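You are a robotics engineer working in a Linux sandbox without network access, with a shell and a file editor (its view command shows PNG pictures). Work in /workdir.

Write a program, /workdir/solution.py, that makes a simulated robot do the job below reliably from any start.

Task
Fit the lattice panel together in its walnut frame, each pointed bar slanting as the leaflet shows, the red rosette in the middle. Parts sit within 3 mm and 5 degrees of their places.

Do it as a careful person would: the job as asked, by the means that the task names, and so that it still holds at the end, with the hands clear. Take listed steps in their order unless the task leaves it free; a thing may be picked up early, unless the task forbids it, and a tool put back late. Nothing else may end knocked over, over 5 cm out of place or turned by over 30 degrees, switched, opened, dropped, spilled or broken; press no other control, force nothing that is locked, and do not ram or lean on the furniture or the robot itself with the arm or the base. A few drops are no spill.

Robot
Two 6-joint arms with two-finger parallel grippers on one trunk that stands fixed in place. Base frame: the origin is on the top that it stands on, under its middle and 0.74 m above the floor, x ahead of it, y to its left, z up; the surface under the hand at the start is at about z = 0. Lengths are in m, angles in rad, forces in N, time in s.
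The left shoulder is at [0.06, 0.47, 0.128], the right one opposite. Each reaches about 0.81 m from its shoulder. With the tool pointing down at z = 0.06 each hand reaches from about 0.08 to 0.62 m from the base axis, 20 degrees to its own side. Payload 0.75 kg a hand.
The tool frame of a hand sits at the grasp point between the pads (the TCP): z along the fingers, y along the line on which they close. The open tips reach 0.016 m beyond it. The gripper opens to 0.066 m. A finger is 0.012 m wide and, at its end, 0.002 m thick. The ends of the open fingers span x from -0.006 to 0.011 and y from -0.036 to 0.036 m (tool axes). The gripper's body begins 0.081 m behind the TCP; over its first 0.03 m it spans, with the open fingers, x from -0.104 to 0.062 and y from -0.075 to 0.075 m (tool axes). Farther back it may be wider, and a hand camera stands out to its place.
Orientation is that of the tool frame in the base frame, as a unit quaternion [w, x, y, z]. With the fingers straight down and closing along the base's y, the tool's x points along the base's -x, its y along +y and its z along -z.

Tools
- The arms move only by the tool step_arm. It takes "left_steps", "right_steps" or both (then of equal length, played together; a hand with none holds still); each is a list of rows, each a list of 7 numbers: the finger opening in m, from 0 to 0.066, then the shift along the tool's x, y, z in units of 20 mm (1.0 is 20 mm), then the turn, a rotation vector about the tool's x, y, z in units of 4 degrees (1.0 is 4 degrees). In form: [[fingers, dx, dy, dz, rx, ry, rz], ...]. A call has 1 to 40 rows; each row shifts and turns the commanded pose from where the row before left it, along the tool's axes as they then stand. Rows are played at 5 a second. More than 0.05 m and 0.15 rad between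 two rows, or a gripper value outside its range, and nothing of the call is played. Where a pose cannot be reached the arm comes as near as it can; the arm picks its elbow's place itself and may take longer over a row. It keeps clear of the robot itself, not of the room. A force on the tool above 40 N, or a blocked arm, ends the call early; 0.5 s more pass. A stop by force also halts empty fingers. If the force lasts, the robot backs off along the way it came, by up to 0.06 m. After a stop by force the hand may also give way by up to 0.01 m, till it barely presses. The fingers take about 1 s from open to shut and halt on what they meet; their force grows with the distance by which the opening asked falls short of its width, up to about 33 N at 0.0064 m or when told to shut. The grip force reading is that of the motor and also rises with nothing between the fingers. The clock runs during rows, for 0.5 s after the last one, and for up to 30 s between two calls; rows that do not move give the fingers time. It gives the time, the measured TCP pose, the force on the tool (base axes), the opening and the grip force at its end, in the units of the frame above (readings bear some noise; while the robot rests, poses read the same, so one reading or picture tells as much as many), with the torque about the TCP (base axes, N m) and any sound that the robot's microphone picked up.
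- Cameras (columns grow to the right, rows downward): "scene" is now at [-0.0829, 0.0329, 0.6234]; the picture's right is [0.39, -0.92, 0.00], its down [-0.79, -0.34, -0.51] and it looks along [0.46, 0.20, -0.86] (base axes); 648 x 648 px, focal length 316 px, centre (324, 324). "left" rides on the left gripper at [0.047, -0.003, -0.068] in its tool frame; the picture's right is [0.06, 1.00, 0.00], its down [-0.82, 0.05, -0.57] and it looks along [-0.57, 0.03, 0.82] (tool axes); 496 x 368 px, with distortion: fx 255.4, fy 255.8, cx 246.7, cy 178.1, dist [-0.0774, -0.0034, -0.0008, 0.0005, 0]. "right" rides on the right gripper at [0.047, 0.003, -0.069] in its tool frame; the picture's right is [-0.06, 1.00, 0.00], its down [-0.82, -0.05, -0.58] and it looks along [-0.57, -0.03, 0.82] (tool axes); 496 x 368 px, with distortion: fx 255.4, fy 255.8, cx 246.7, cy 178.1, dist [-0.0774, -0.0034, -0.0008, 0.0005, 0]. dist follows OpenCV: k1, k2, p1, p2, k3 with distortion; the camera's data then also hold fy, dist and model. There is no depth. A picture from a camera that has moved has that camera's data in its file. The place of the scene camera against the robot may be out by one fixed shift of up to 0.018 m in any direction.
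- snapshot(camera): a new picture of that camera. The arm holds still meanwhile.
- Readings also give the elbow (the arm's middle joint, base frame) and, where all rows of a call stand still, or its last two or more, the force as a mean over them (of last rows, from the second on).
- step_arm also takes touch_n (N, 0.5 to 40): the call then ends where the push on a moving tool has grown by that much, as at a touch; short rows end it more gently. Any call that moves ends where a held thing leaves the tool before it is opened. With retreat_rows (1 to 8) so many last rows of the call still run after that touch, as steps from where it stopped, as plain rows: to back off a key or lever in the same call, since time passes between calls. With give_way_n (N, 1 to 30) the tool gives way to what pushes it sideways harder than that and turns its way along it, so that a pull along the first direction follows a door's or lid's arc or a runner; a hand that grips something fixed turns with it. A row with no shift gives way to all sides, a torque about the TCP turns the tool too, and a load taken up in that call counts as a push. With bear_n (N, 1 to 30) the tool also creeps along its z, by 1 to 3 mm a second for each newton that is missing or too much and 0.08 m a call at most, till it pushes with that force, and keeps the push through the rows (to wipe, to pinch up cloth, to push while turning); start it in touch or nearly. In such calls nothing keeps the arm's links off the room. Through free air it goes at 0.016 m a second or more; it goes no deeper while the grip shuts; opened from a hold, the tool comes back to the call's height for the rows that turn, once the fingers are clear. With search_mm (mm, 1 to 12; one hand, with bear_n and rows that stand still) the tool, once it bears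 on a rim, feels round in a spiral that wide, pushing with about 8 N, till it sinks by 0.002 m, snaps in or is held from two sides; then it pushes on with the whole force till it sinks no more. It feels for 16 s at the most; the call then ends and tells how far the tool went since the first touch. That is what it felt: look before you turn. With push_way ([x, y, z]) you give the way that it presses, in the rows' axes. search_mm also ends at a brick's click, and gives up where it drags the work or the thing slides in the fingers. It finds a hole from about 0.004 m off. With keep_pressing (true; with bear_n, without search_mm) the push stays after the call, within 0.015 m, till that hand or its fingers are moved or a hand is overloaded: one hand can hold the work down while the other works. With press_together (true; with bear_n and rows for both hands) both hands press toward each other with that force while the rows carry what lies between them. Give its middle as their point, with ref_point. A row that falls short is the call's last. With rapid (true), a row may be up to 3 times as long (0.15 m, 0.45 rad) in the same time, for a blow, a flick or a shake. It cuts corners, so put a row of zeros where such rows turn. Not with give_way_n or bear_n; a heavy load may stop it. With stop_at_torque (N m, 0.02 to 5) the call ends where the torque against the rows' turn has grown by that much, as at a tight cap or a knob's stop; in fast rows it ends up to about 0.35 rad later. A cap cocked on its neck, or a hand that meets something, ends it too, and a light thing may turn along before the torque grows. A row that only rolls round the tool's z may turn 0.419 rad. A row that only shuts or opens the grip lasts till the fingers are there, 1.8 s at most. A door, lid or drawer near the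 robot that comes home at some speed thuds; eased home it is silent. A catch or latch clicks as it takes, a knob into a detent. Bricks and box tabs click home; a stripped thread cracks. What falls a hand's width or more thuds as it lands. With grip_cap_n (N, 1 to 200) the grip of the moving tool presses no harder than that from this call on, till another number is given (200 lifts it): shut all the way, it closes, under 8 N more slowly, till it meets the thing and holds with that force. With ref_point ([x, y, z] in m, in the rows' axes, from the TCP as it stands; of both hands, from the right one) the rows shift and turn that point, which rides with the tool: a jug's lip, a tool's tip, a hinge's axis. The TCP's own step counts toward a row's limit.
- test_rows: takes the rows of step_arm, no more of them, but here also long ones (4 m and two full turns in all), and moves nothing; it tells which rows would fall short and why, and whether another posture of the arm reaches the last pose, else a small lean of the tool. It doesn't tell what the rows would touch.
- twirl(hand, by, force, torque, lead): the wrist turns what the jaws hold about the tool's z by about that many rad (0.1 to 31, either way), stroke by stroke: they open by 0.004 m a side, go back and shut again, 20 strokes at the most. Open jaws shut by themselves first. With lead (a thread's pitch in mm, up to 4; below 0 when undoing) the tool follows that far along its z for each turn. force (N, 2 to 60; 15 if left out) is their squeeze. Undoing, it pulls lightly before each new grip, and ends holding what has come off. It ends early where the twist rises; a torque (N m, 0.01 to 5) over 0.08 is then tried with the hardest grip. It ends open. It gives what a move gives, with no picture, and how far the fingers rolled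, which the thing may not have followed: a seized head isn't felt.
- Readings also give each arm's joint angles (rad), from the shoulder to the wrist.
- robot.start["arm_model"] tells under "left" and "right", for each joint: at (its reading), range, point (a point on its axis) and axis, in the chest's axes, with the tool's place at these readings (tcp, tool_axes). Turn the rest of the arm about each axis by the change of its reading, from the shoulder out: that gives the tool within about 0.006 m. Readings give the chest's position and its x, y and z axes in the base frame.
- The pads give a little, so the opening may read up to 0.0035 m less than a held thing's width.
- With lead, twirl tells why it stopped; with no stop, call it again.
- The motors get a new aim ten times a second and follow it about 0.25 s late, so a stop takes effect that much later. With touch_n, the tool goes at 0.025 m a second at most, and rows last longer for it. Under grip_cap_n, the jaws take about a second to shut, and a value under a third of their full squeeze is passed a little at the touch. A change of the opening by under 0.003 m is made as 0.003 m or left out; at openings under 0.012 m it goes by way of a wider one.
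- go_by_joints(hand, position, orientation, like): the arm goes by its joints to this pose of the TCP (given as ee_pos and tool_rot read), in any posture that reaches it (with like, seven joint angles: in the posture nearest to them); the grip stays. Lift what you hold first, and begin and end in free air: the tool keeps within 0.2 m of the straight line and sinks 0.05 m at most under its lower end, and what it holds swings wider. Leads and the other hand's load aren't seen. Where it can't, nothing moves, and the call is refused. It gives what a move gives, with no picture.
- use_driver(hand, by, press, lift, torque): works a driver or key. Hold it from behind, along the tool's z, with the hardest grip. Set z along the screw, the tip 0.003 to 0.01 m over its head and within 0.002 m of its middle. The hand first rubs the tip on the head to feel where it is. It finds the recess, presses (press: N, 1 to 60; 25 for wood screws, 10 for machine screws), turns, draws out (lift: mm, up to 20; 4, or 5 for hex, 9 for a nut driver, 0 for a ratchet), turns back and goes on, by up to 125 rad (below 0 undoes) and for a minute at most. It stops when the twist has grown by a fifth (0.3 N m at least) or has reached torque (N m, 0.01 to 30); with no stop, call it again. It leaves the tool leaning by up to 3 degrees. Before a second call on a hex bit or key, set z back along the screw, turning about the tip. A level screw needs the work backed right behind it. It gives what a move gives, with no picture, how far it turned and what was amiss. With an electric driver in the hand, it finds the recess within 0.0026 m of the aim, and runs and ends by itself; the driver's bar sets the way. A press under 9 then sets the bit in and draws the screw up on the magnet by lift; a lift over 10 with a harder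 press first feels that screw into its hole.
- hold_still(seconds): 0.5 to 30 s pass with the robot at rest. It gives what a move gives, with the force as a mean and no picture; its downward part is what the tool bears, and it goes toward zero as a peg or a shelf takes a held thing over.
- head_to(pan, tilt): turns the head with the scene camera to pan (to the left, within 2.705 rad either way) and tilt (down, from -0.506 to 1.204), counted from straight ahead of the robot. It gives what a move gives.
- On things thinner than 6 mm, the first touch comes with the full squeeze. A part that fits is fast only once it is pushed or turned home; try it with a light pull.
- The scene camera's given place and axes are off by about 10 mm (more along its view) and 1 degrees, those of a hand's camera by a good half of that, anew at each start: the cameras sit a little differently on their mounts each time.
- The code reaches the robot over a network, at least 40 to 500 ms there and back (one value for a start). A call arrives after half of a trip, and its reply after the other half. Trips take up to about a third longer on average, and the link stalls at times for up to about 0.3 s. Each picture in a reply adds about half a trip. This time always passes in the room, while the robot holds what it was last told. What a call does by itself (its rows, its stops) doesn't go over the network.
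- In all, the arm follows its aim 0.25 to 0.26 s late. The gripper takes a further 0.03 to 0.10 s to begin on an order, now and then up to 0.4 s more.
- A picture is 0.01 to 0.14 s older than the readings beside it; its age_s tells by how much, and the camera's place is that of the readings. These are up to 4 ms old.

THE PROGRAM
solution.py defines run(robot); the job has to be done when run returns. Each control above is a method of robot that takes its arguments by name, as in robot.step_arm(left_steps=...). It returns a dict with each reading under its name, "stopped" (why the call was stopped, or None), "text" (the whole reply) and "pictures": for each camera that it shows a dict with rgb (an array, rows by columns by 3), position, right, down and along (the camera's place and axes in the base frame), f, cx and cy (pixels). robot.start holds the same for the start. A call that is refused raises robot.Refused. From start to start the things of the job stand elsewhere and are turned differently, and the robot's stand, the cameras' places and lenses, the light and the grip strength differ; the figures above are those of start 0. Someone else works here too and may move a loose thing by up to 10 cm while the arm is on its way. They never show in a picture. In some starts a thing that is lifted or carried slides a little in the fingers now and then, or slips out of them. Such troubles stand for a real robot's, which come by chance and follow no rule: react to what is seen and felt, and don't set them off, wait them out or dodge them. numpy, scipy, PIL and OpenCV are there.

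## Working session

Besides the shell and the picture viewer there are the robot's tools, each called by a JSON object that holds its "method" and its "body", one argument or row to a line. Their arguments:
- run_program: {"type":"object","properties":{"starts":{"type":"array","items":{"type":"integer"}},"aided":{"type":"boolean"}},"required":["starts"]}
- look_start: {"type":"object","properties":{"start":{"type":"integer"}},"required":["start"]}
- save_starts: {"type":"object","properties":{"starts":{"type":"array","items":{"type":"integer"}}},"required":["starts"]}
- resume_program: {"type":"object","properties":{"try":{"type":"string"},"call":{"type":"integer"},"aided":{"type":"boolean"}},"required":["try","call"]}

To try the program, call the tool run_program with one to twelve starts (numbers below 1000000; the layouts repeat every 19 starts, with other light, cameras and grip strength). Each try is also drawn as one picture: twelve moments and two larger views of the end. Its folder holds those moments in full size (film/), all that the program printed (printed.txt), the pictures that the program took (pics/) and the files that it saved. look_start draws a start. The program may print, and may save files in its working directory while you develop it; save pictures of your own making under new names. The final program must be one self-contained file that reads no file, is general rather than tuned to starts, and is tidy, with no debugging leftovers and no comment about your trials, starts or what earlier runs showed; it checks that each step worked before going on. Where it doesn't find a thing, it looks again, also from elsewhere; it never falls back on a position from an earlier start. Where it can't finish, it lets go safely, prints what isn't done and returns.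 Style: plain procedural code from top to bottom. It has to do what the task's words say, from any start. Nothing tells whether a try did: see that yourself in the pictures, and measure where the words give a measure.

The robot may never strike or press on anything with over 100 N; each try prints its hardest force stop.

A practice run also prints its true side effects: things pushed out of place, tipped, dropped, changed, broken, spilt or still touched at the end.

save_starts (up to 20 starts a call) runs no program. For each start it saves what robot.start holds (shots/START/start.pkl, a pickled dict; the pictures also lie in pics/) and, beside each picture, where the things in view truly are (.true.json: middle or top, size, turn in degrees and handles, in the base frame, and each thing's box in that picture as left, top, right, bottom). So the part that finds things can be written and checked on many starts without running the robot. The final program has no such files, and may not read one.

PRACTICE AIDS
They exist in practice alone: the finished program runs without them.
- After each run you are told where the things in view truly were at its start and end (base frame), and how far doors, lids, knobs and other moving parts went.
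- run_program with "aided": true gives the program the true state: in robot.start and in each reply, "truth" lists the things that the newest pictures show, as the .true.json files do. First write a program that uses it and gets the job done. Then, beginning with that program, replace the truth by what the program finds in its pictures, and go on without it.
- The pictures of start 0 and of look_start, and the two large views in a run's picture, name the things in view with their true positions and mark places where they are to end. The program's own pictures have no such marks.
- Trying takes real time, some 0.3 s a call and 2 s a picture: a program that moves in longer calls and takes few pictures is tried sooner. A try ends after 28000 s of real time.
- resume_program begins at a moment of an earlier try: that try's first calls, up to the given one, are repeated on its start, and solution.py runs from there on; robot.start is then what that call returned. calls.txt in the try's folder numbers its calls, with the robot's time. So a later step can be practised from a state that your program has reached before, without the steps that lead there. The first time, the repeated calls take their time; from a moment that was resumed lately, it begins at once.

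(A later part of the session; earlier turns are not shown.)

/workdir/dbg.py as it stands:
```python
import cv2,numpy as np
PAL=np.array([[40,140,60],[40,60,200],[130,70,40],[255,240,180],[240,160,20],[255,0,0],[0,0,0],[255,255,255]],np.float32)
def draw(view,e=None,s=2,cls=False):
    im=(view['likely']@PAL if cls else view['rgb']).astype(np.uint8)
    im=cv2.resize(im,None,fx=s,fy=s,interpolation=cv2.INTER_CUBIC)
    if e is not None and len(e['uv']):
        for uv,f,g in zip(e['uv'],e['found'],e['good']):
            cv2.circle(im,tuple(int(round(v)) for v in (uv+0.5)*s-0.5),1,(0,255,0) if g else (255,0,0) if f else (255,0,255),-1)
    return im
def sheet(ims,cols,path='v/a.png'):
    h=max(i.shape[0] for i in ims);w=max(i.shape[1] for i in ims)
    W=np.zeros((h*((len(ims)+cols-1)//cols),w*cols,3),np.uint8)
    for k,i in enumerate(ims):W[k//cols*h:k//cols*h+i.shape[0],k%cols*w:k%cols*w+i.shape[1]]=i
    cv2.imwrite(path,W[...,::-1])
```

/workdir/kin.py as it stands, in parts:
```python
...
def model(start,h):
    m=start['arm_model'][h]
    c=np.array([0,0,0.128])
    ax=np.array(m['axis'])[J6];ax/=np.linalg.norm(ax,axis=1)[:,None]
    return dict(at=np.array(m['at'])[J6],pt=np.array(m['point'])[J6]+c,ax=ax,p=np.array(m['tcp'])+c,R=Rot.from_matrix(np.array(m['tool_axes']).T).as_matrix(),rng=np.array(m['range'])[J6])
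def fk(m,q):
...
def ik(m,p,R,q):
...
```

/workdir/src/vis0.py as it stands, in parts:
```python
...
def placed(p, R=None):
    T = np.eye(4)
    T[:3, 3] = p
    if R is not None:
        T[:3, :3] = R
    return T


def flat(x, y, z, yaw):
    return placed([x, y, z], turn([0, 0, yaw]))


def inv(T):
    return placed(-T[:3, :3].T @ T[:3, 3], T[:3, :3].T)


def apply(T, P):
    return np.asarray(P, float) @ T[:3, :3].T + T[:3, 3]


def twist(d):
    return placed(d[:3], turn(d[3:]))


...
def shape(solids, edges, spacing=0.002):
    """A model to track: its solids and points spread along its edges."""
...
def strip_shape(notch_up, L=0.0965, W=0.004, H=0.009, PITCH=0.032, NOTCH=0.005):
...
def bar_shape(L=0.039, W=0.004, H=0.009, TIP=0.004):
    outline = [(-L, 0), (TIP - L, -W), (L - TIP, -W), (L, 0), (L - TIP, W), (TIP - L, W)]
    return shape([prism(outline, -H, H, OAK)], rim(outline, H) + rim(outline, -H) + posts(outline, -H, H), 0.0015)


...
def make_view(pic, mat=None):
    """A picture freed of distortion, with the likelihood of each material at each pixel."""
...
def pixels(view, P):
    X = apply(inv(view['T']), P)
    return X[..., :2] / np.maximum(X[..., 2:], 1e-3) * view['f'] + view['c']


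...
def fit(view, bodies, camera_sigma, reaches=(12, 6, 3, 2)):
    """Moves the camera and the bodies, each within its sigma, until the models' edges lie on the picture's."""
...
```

View /workdir/v/a.png

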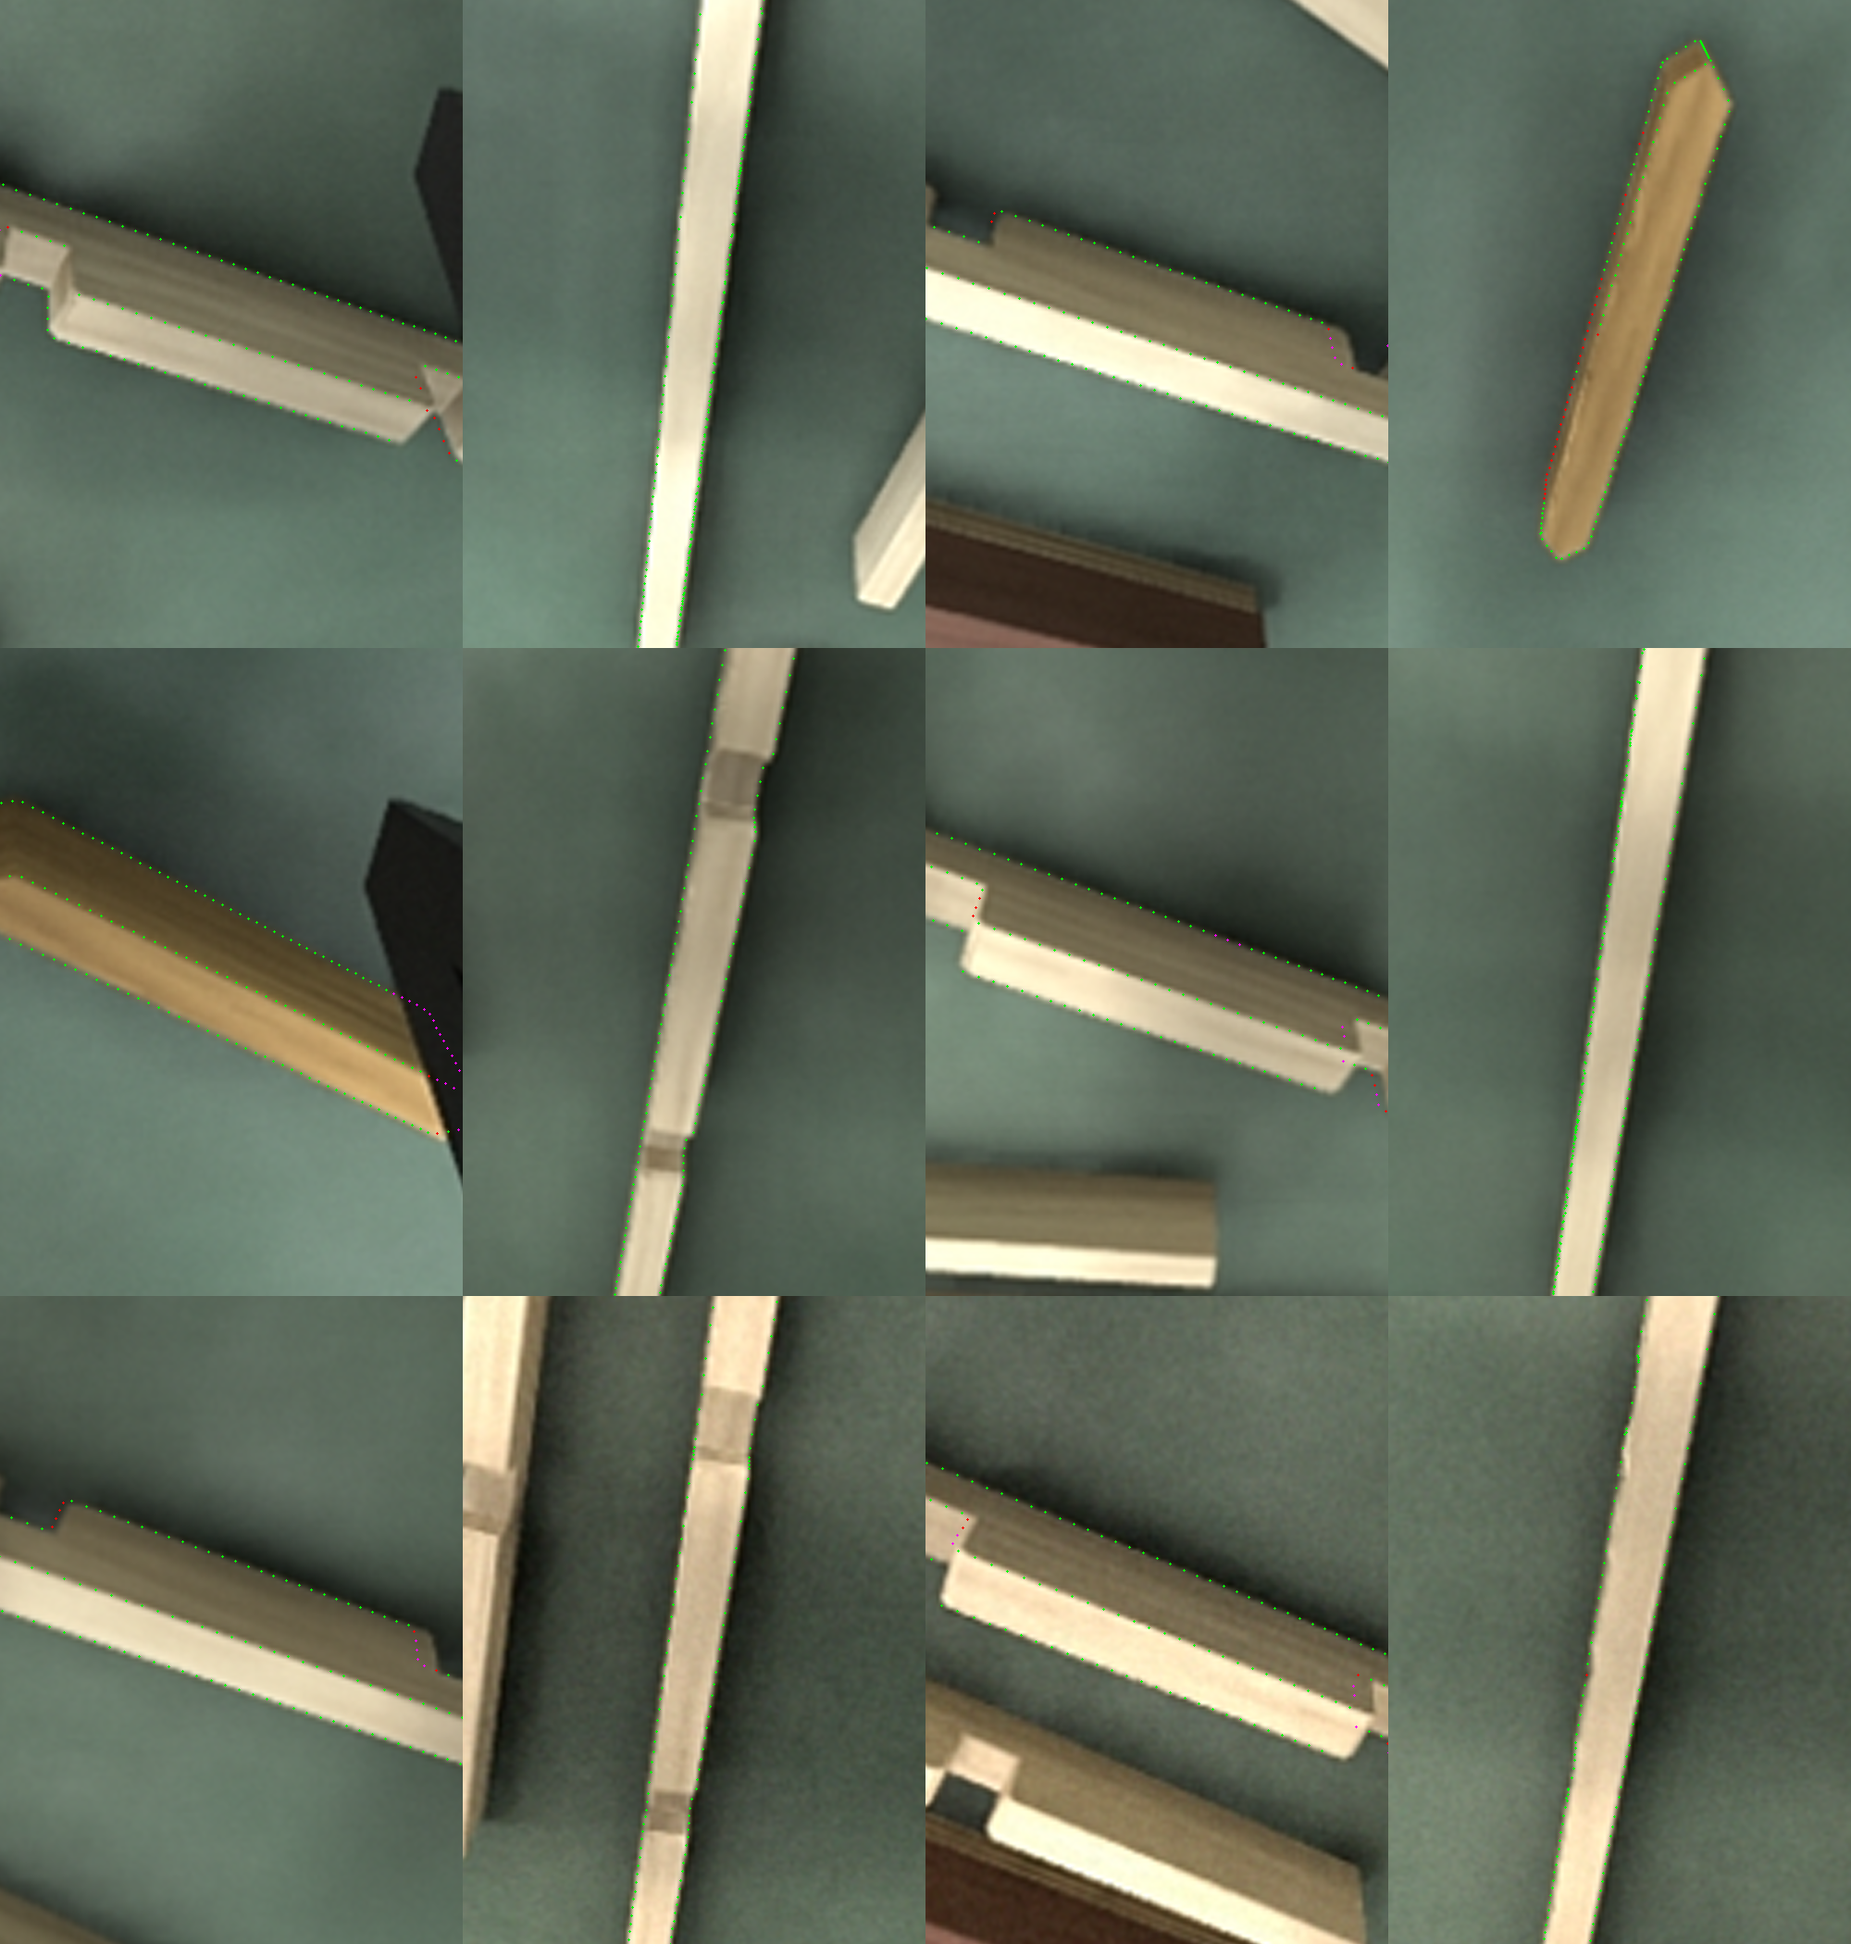

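```bash
cd /workdir && cat > t8.py <<'E'
import sys,pickle,time;sys.path.insert(0,'src')
from vis0 import *
from kin import *
from dbg import *
np.set_printoptions(precision=2,suppress=True,linewidth=170)
CAL=pickle.load(open('cal.pkl','rb'))
ims=[]
for s in [0,11,12]:
    st,L=pickle.load(open(f'runs/005_start{s}/log.pkl','rb'))
    m=model(st,'left');x,M0=CAL[s]
    FK=lambda q:placed(*fk(m,q)[:2])
    S=[l for l in L if l['kind']=='snap']
    for l in S[38:]:
        v=make_view(l['pic']);T=v['T']@inv(M0);q=ik(m,T[:3,3],T[:3,:3],l['q'])
        v['T']=FK(q+x[:6])@M0@twist(x[6:12])
        best=None
        for t in st['truth']:
            k=t['name'].split()[-1]
            if k not in('bar','rosette') and 'notched' not in t['name']:continue
            d=np.linalg.norm(np.array(t['centre'])[:2]-T[:2,3])
            if d<0.045 and (best is None or d<best[0]):best=(d,t,k)
        if best is None:continue
        d,t,k=best
        out=[]
        for h in (0,0.0005,0.001,0.0015,0.002,0.003):
            sh=bar_shape(H=0.009-h/2,TIP=0.0045) if k=='bar' else strip_shape(t['tilt']==0,H=0.009-h/2)
            b=dict(shape=sh,T=flat(*t['centre'][:2],0.009+h/2,np.radians(t['yaw'])),sigma=np.array([.01,.01,0.001,0,0,.1]))
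            T0=b['T'].copy();vv=dict(v)
            e=fit(vv,[b],np.zeros(6),(25,12,6,3,2,2))
            out.append('%.1f: z %.2f rms %.2f'%(h*1e3,(b['T'][2,3]-T0[2,3])*1e3,np.sqrt(np.mean(e['error'][e['found']]**2))))
        print(s,k,out)
        if k=='bar' or len(ims)<2:
            im=draw(vv,None,8);c=(pixels(vv,apply(b['T'],[0.03*np.sign((b['T'][:3,0])@(vv['T'][:3,3]-b['T'][:3,3])),0,0]))*8).astype(int);c=np.clip(c,[300,300],[im.shape[1]-300,im.shape[0]-300])
            ims.append(np.clip(im[c[1]-300:c[1]+300,c[0]-300:c[0]+300]*1.3,0,255))
sheet(ims[:9],3)
E
python3 t8.py
```

```text
0 strip ['0.0: z -1.61 rms 0.58', '0.5: z -0.48 rms 0.31', '1.0: z 0.03 rms 0.41', '1.5: z 0.31 rms 0.55', '2.0: z 0.28 rms 0.78', '3.0: z -0.29 rms 0.74']
0 strip ['0.0: z -0.14 rms 0.12', '0.5: z -0.13 rms 0.12', '1.0: z -0.11 rms 0.12', '1.5: z -0.10 rms 0.12', '2.0: z -0.08 rms 0.12', '3.0: z -0.07 rms 0.12']
0 strip ['0.0: z -2.74 rms 0.31', '0.5: z -1.11 rms 0.34', '1.0: z -0.11 rms 0.35', '1.5: z 1.45 rms 0.55', '2.0: z 2.77 rms 0.73', '3.0: z 5.37 rms 0.90']
0 bar ['0.0: z 0.04 rms 0.80', '0.5: z 0.07 rms 0.79', '1.0: z 0.07 rms 0.78', '1.5: z 0.11 rms 0.76', '2.0: z 0.10 rms 0.73', '3.0: z 0.41 rms 0.68']
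0 bar ['0.0: z -3.10 rms 0.33', '0.5: z -1.97 rms 0.40', '1.0: z -1.20 rms 0.46', '1.5: z -0.49 rms 0.58', '2.0: z 0.49 rms 0.70', '3.0: z 2.50 rms 0.99']
11 strip ['0.0: z 0.01 rms 0.35', '0.5: z 0.02 rms 0.34', '1.0: z 0.04 rms 0.32', '1.5: z 0.06 rms 0.31', '2.0: z 0.10 rms 0.29', '3.0: z 0.15 rms 0.26']
11 strip ['0.0: z -2.48 rms 0.40', '0.5: z -0.93 rms 0.38', '1.0: z -0.10 rms 0.42', '1.5: z 1.72 rms 0.62', '2.0: z 3.12 rms 0.65', '3.0: z 5.91 rms 0.98']
11 strip ['0.0: z 0.10 rms 0.14', '0.5: z 0.12 rms 0.14', '1.0: z 0.13 rms 0.14', '1.5: z 0.13 rms 0.14', '2.0: z 0.15 rms 0.14', '3.0: z 0.18 rms 0.13']
11 strip ['0.0: z -2.38 rms 0.34', '0.5: z -1.12 rms 0.36', '1.0: z 0.14 rms 0.45', '1.5: z 1.82 rms 0.56', '2.0: z 3.13 rms 0.70', '3.0: z -1.56 rms 1.36']
12 strip ['0.0: z 0.35 rms 0.12', '0.5: z 0.34 rms 0.12', '1.0: z 0.33 rms 0.12', '1.5: z 0.32 rms 0.12', '2.0: z 0.31 rms 0.13', '3.0: z 0.30 rms 0.13']
12 strip ['0.0: z -2.66 rms 0.39', '0.5: z -1.09 rms 0.26', '1.0: z -0.15 rms 0.44', '1.5: z 1.55 rms 0.45', '2.0: z 2.84 rms 0.66', '3.0: z 5.50 rms 0.86']
12 strip ['0.0: z -0.38 rms 0.35', '0.5: z -0.38 rms 0.33', '1.0: z -0.36 rms 0.32', '1.5: z -0.38 rms 0.30', '2.0: z -0.36 rms 0.28', '3.0: z -0.33 rms 0.26']
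12 strip ['0.0: z -2.21 rms 0.38', '0.5: z -0.87 rms 0.35', '1.0: z 0.32 rms 0.43', '1.5: z 0.40 rms 0.54', '2.0: z 0.23 rms 0.73', '3.0: z -1.67 rms 0.82']
12 bar ['0.0: z -0.35 rms 0.26', '0.5: z -0.33 rms 0.26', '1.0: z -0.31 rms 0.27', '1.5: z -0.30 rms 0.26', '2.0: z -0.30 rms 0.25', '3.0: z -0.38 rms 0.27']
12 bar ['0.0: z -1.39 rms 0.57', '0.5: z -0.52 rms 0.47', '1.0: z -0.26 rms 0.46', '1.5: z 0.13 rms 0.58', '2.0: z 0.77 rms 0.75', '3.0: z 0.09 rms 1.00']
12 bar ['0.0: z -0.99 rms 0.28', '0.5: z -0.67 rms 0.30', '1.0: z -0.36 rms 0.32', '1.5: z -0.06 rms 0.35', '2.0: z 0.23 rms 0.39', '3.0: z 0.44 rms 0.46']
12 bar ['0.0: z -0.52 rms 0.36', '0.5: z -0.49 rms 0.36', '1.0: z -0.53 rms 0.35', '1.5: z -0.50 rms 0.35', '2.0: z -0.47 rms 0.35', '3.0: z -0.47 rms 0.34']
```

View /workdir/v/a.png

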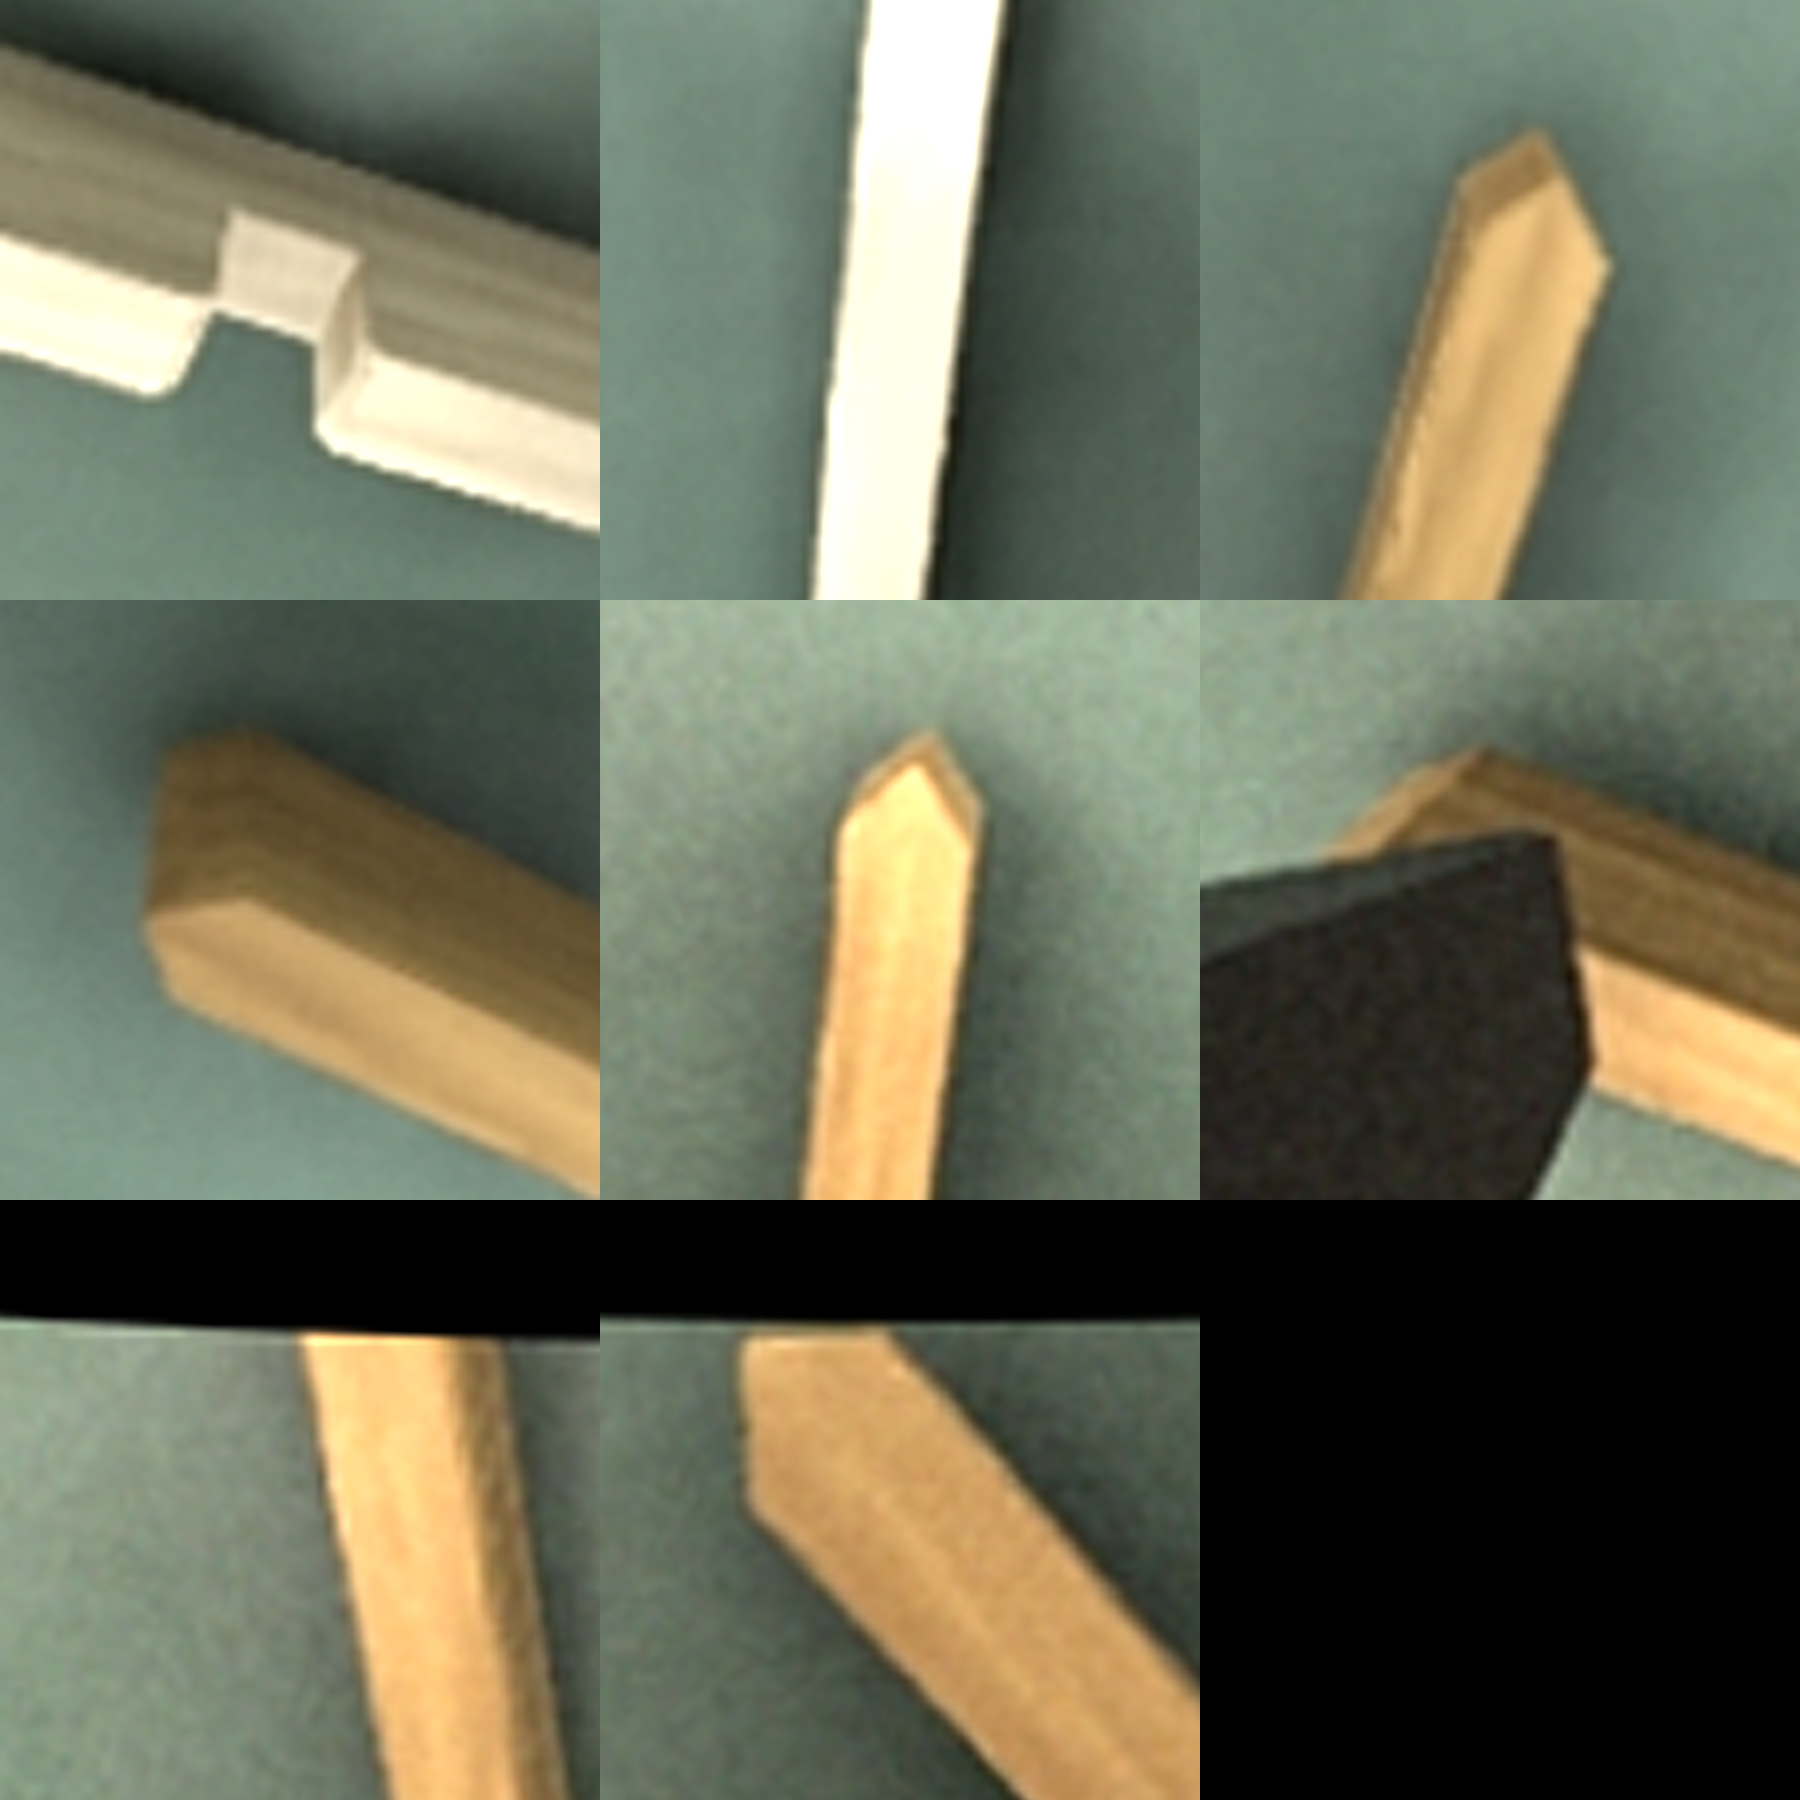

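```bash
cd /workdir && cat > t9.py <<'E'
import sys,pickle,time,json;sys.path.insert(0,'src')
from vis0 import *
from dbg import *
ims=[]
for s in [0,1,4,9,12,16]:
    st=pickle.load(open(f'shots/{s}/start.pkl','rb'))
    v=make_view(st['pictures']['scene'])
    ims.append(draw(v,None,2,True)[200:900,100:1296]);
    print(s,[t['yaw'] for t in json.load(open(f'shots/{s}/pics/000_scene.true.json'))['things'] if 'frame' in t['name']])
sheet(ims,2)
print([[t['yaw'] for t in json.load(open(f'shots/{s}/pics/000_scene.true.json'))['things'] if 'frame' in t['name']] for s in range(19)])
E
python3 t9.py; grep -h -i -B1 -A3 "test_rows\|meet the" runs/00[345]*/printed.txt | head -40
```

```text
0 [101.0]
1 [-86.0]
4 [-88.0]
9 [-180.0]
12 [-90.0]
16 [170.0]
[[101.0], [-86.0], [-177.0], [-94.0], [-88.0], [171.0], [-92.0], [-96.0], [-87.0], [-180.0], [-87.0], [-90.0], [-90.0], [1.0], [-84.0], [-81.0], [170.0], [89.0], [-92.0]]
```

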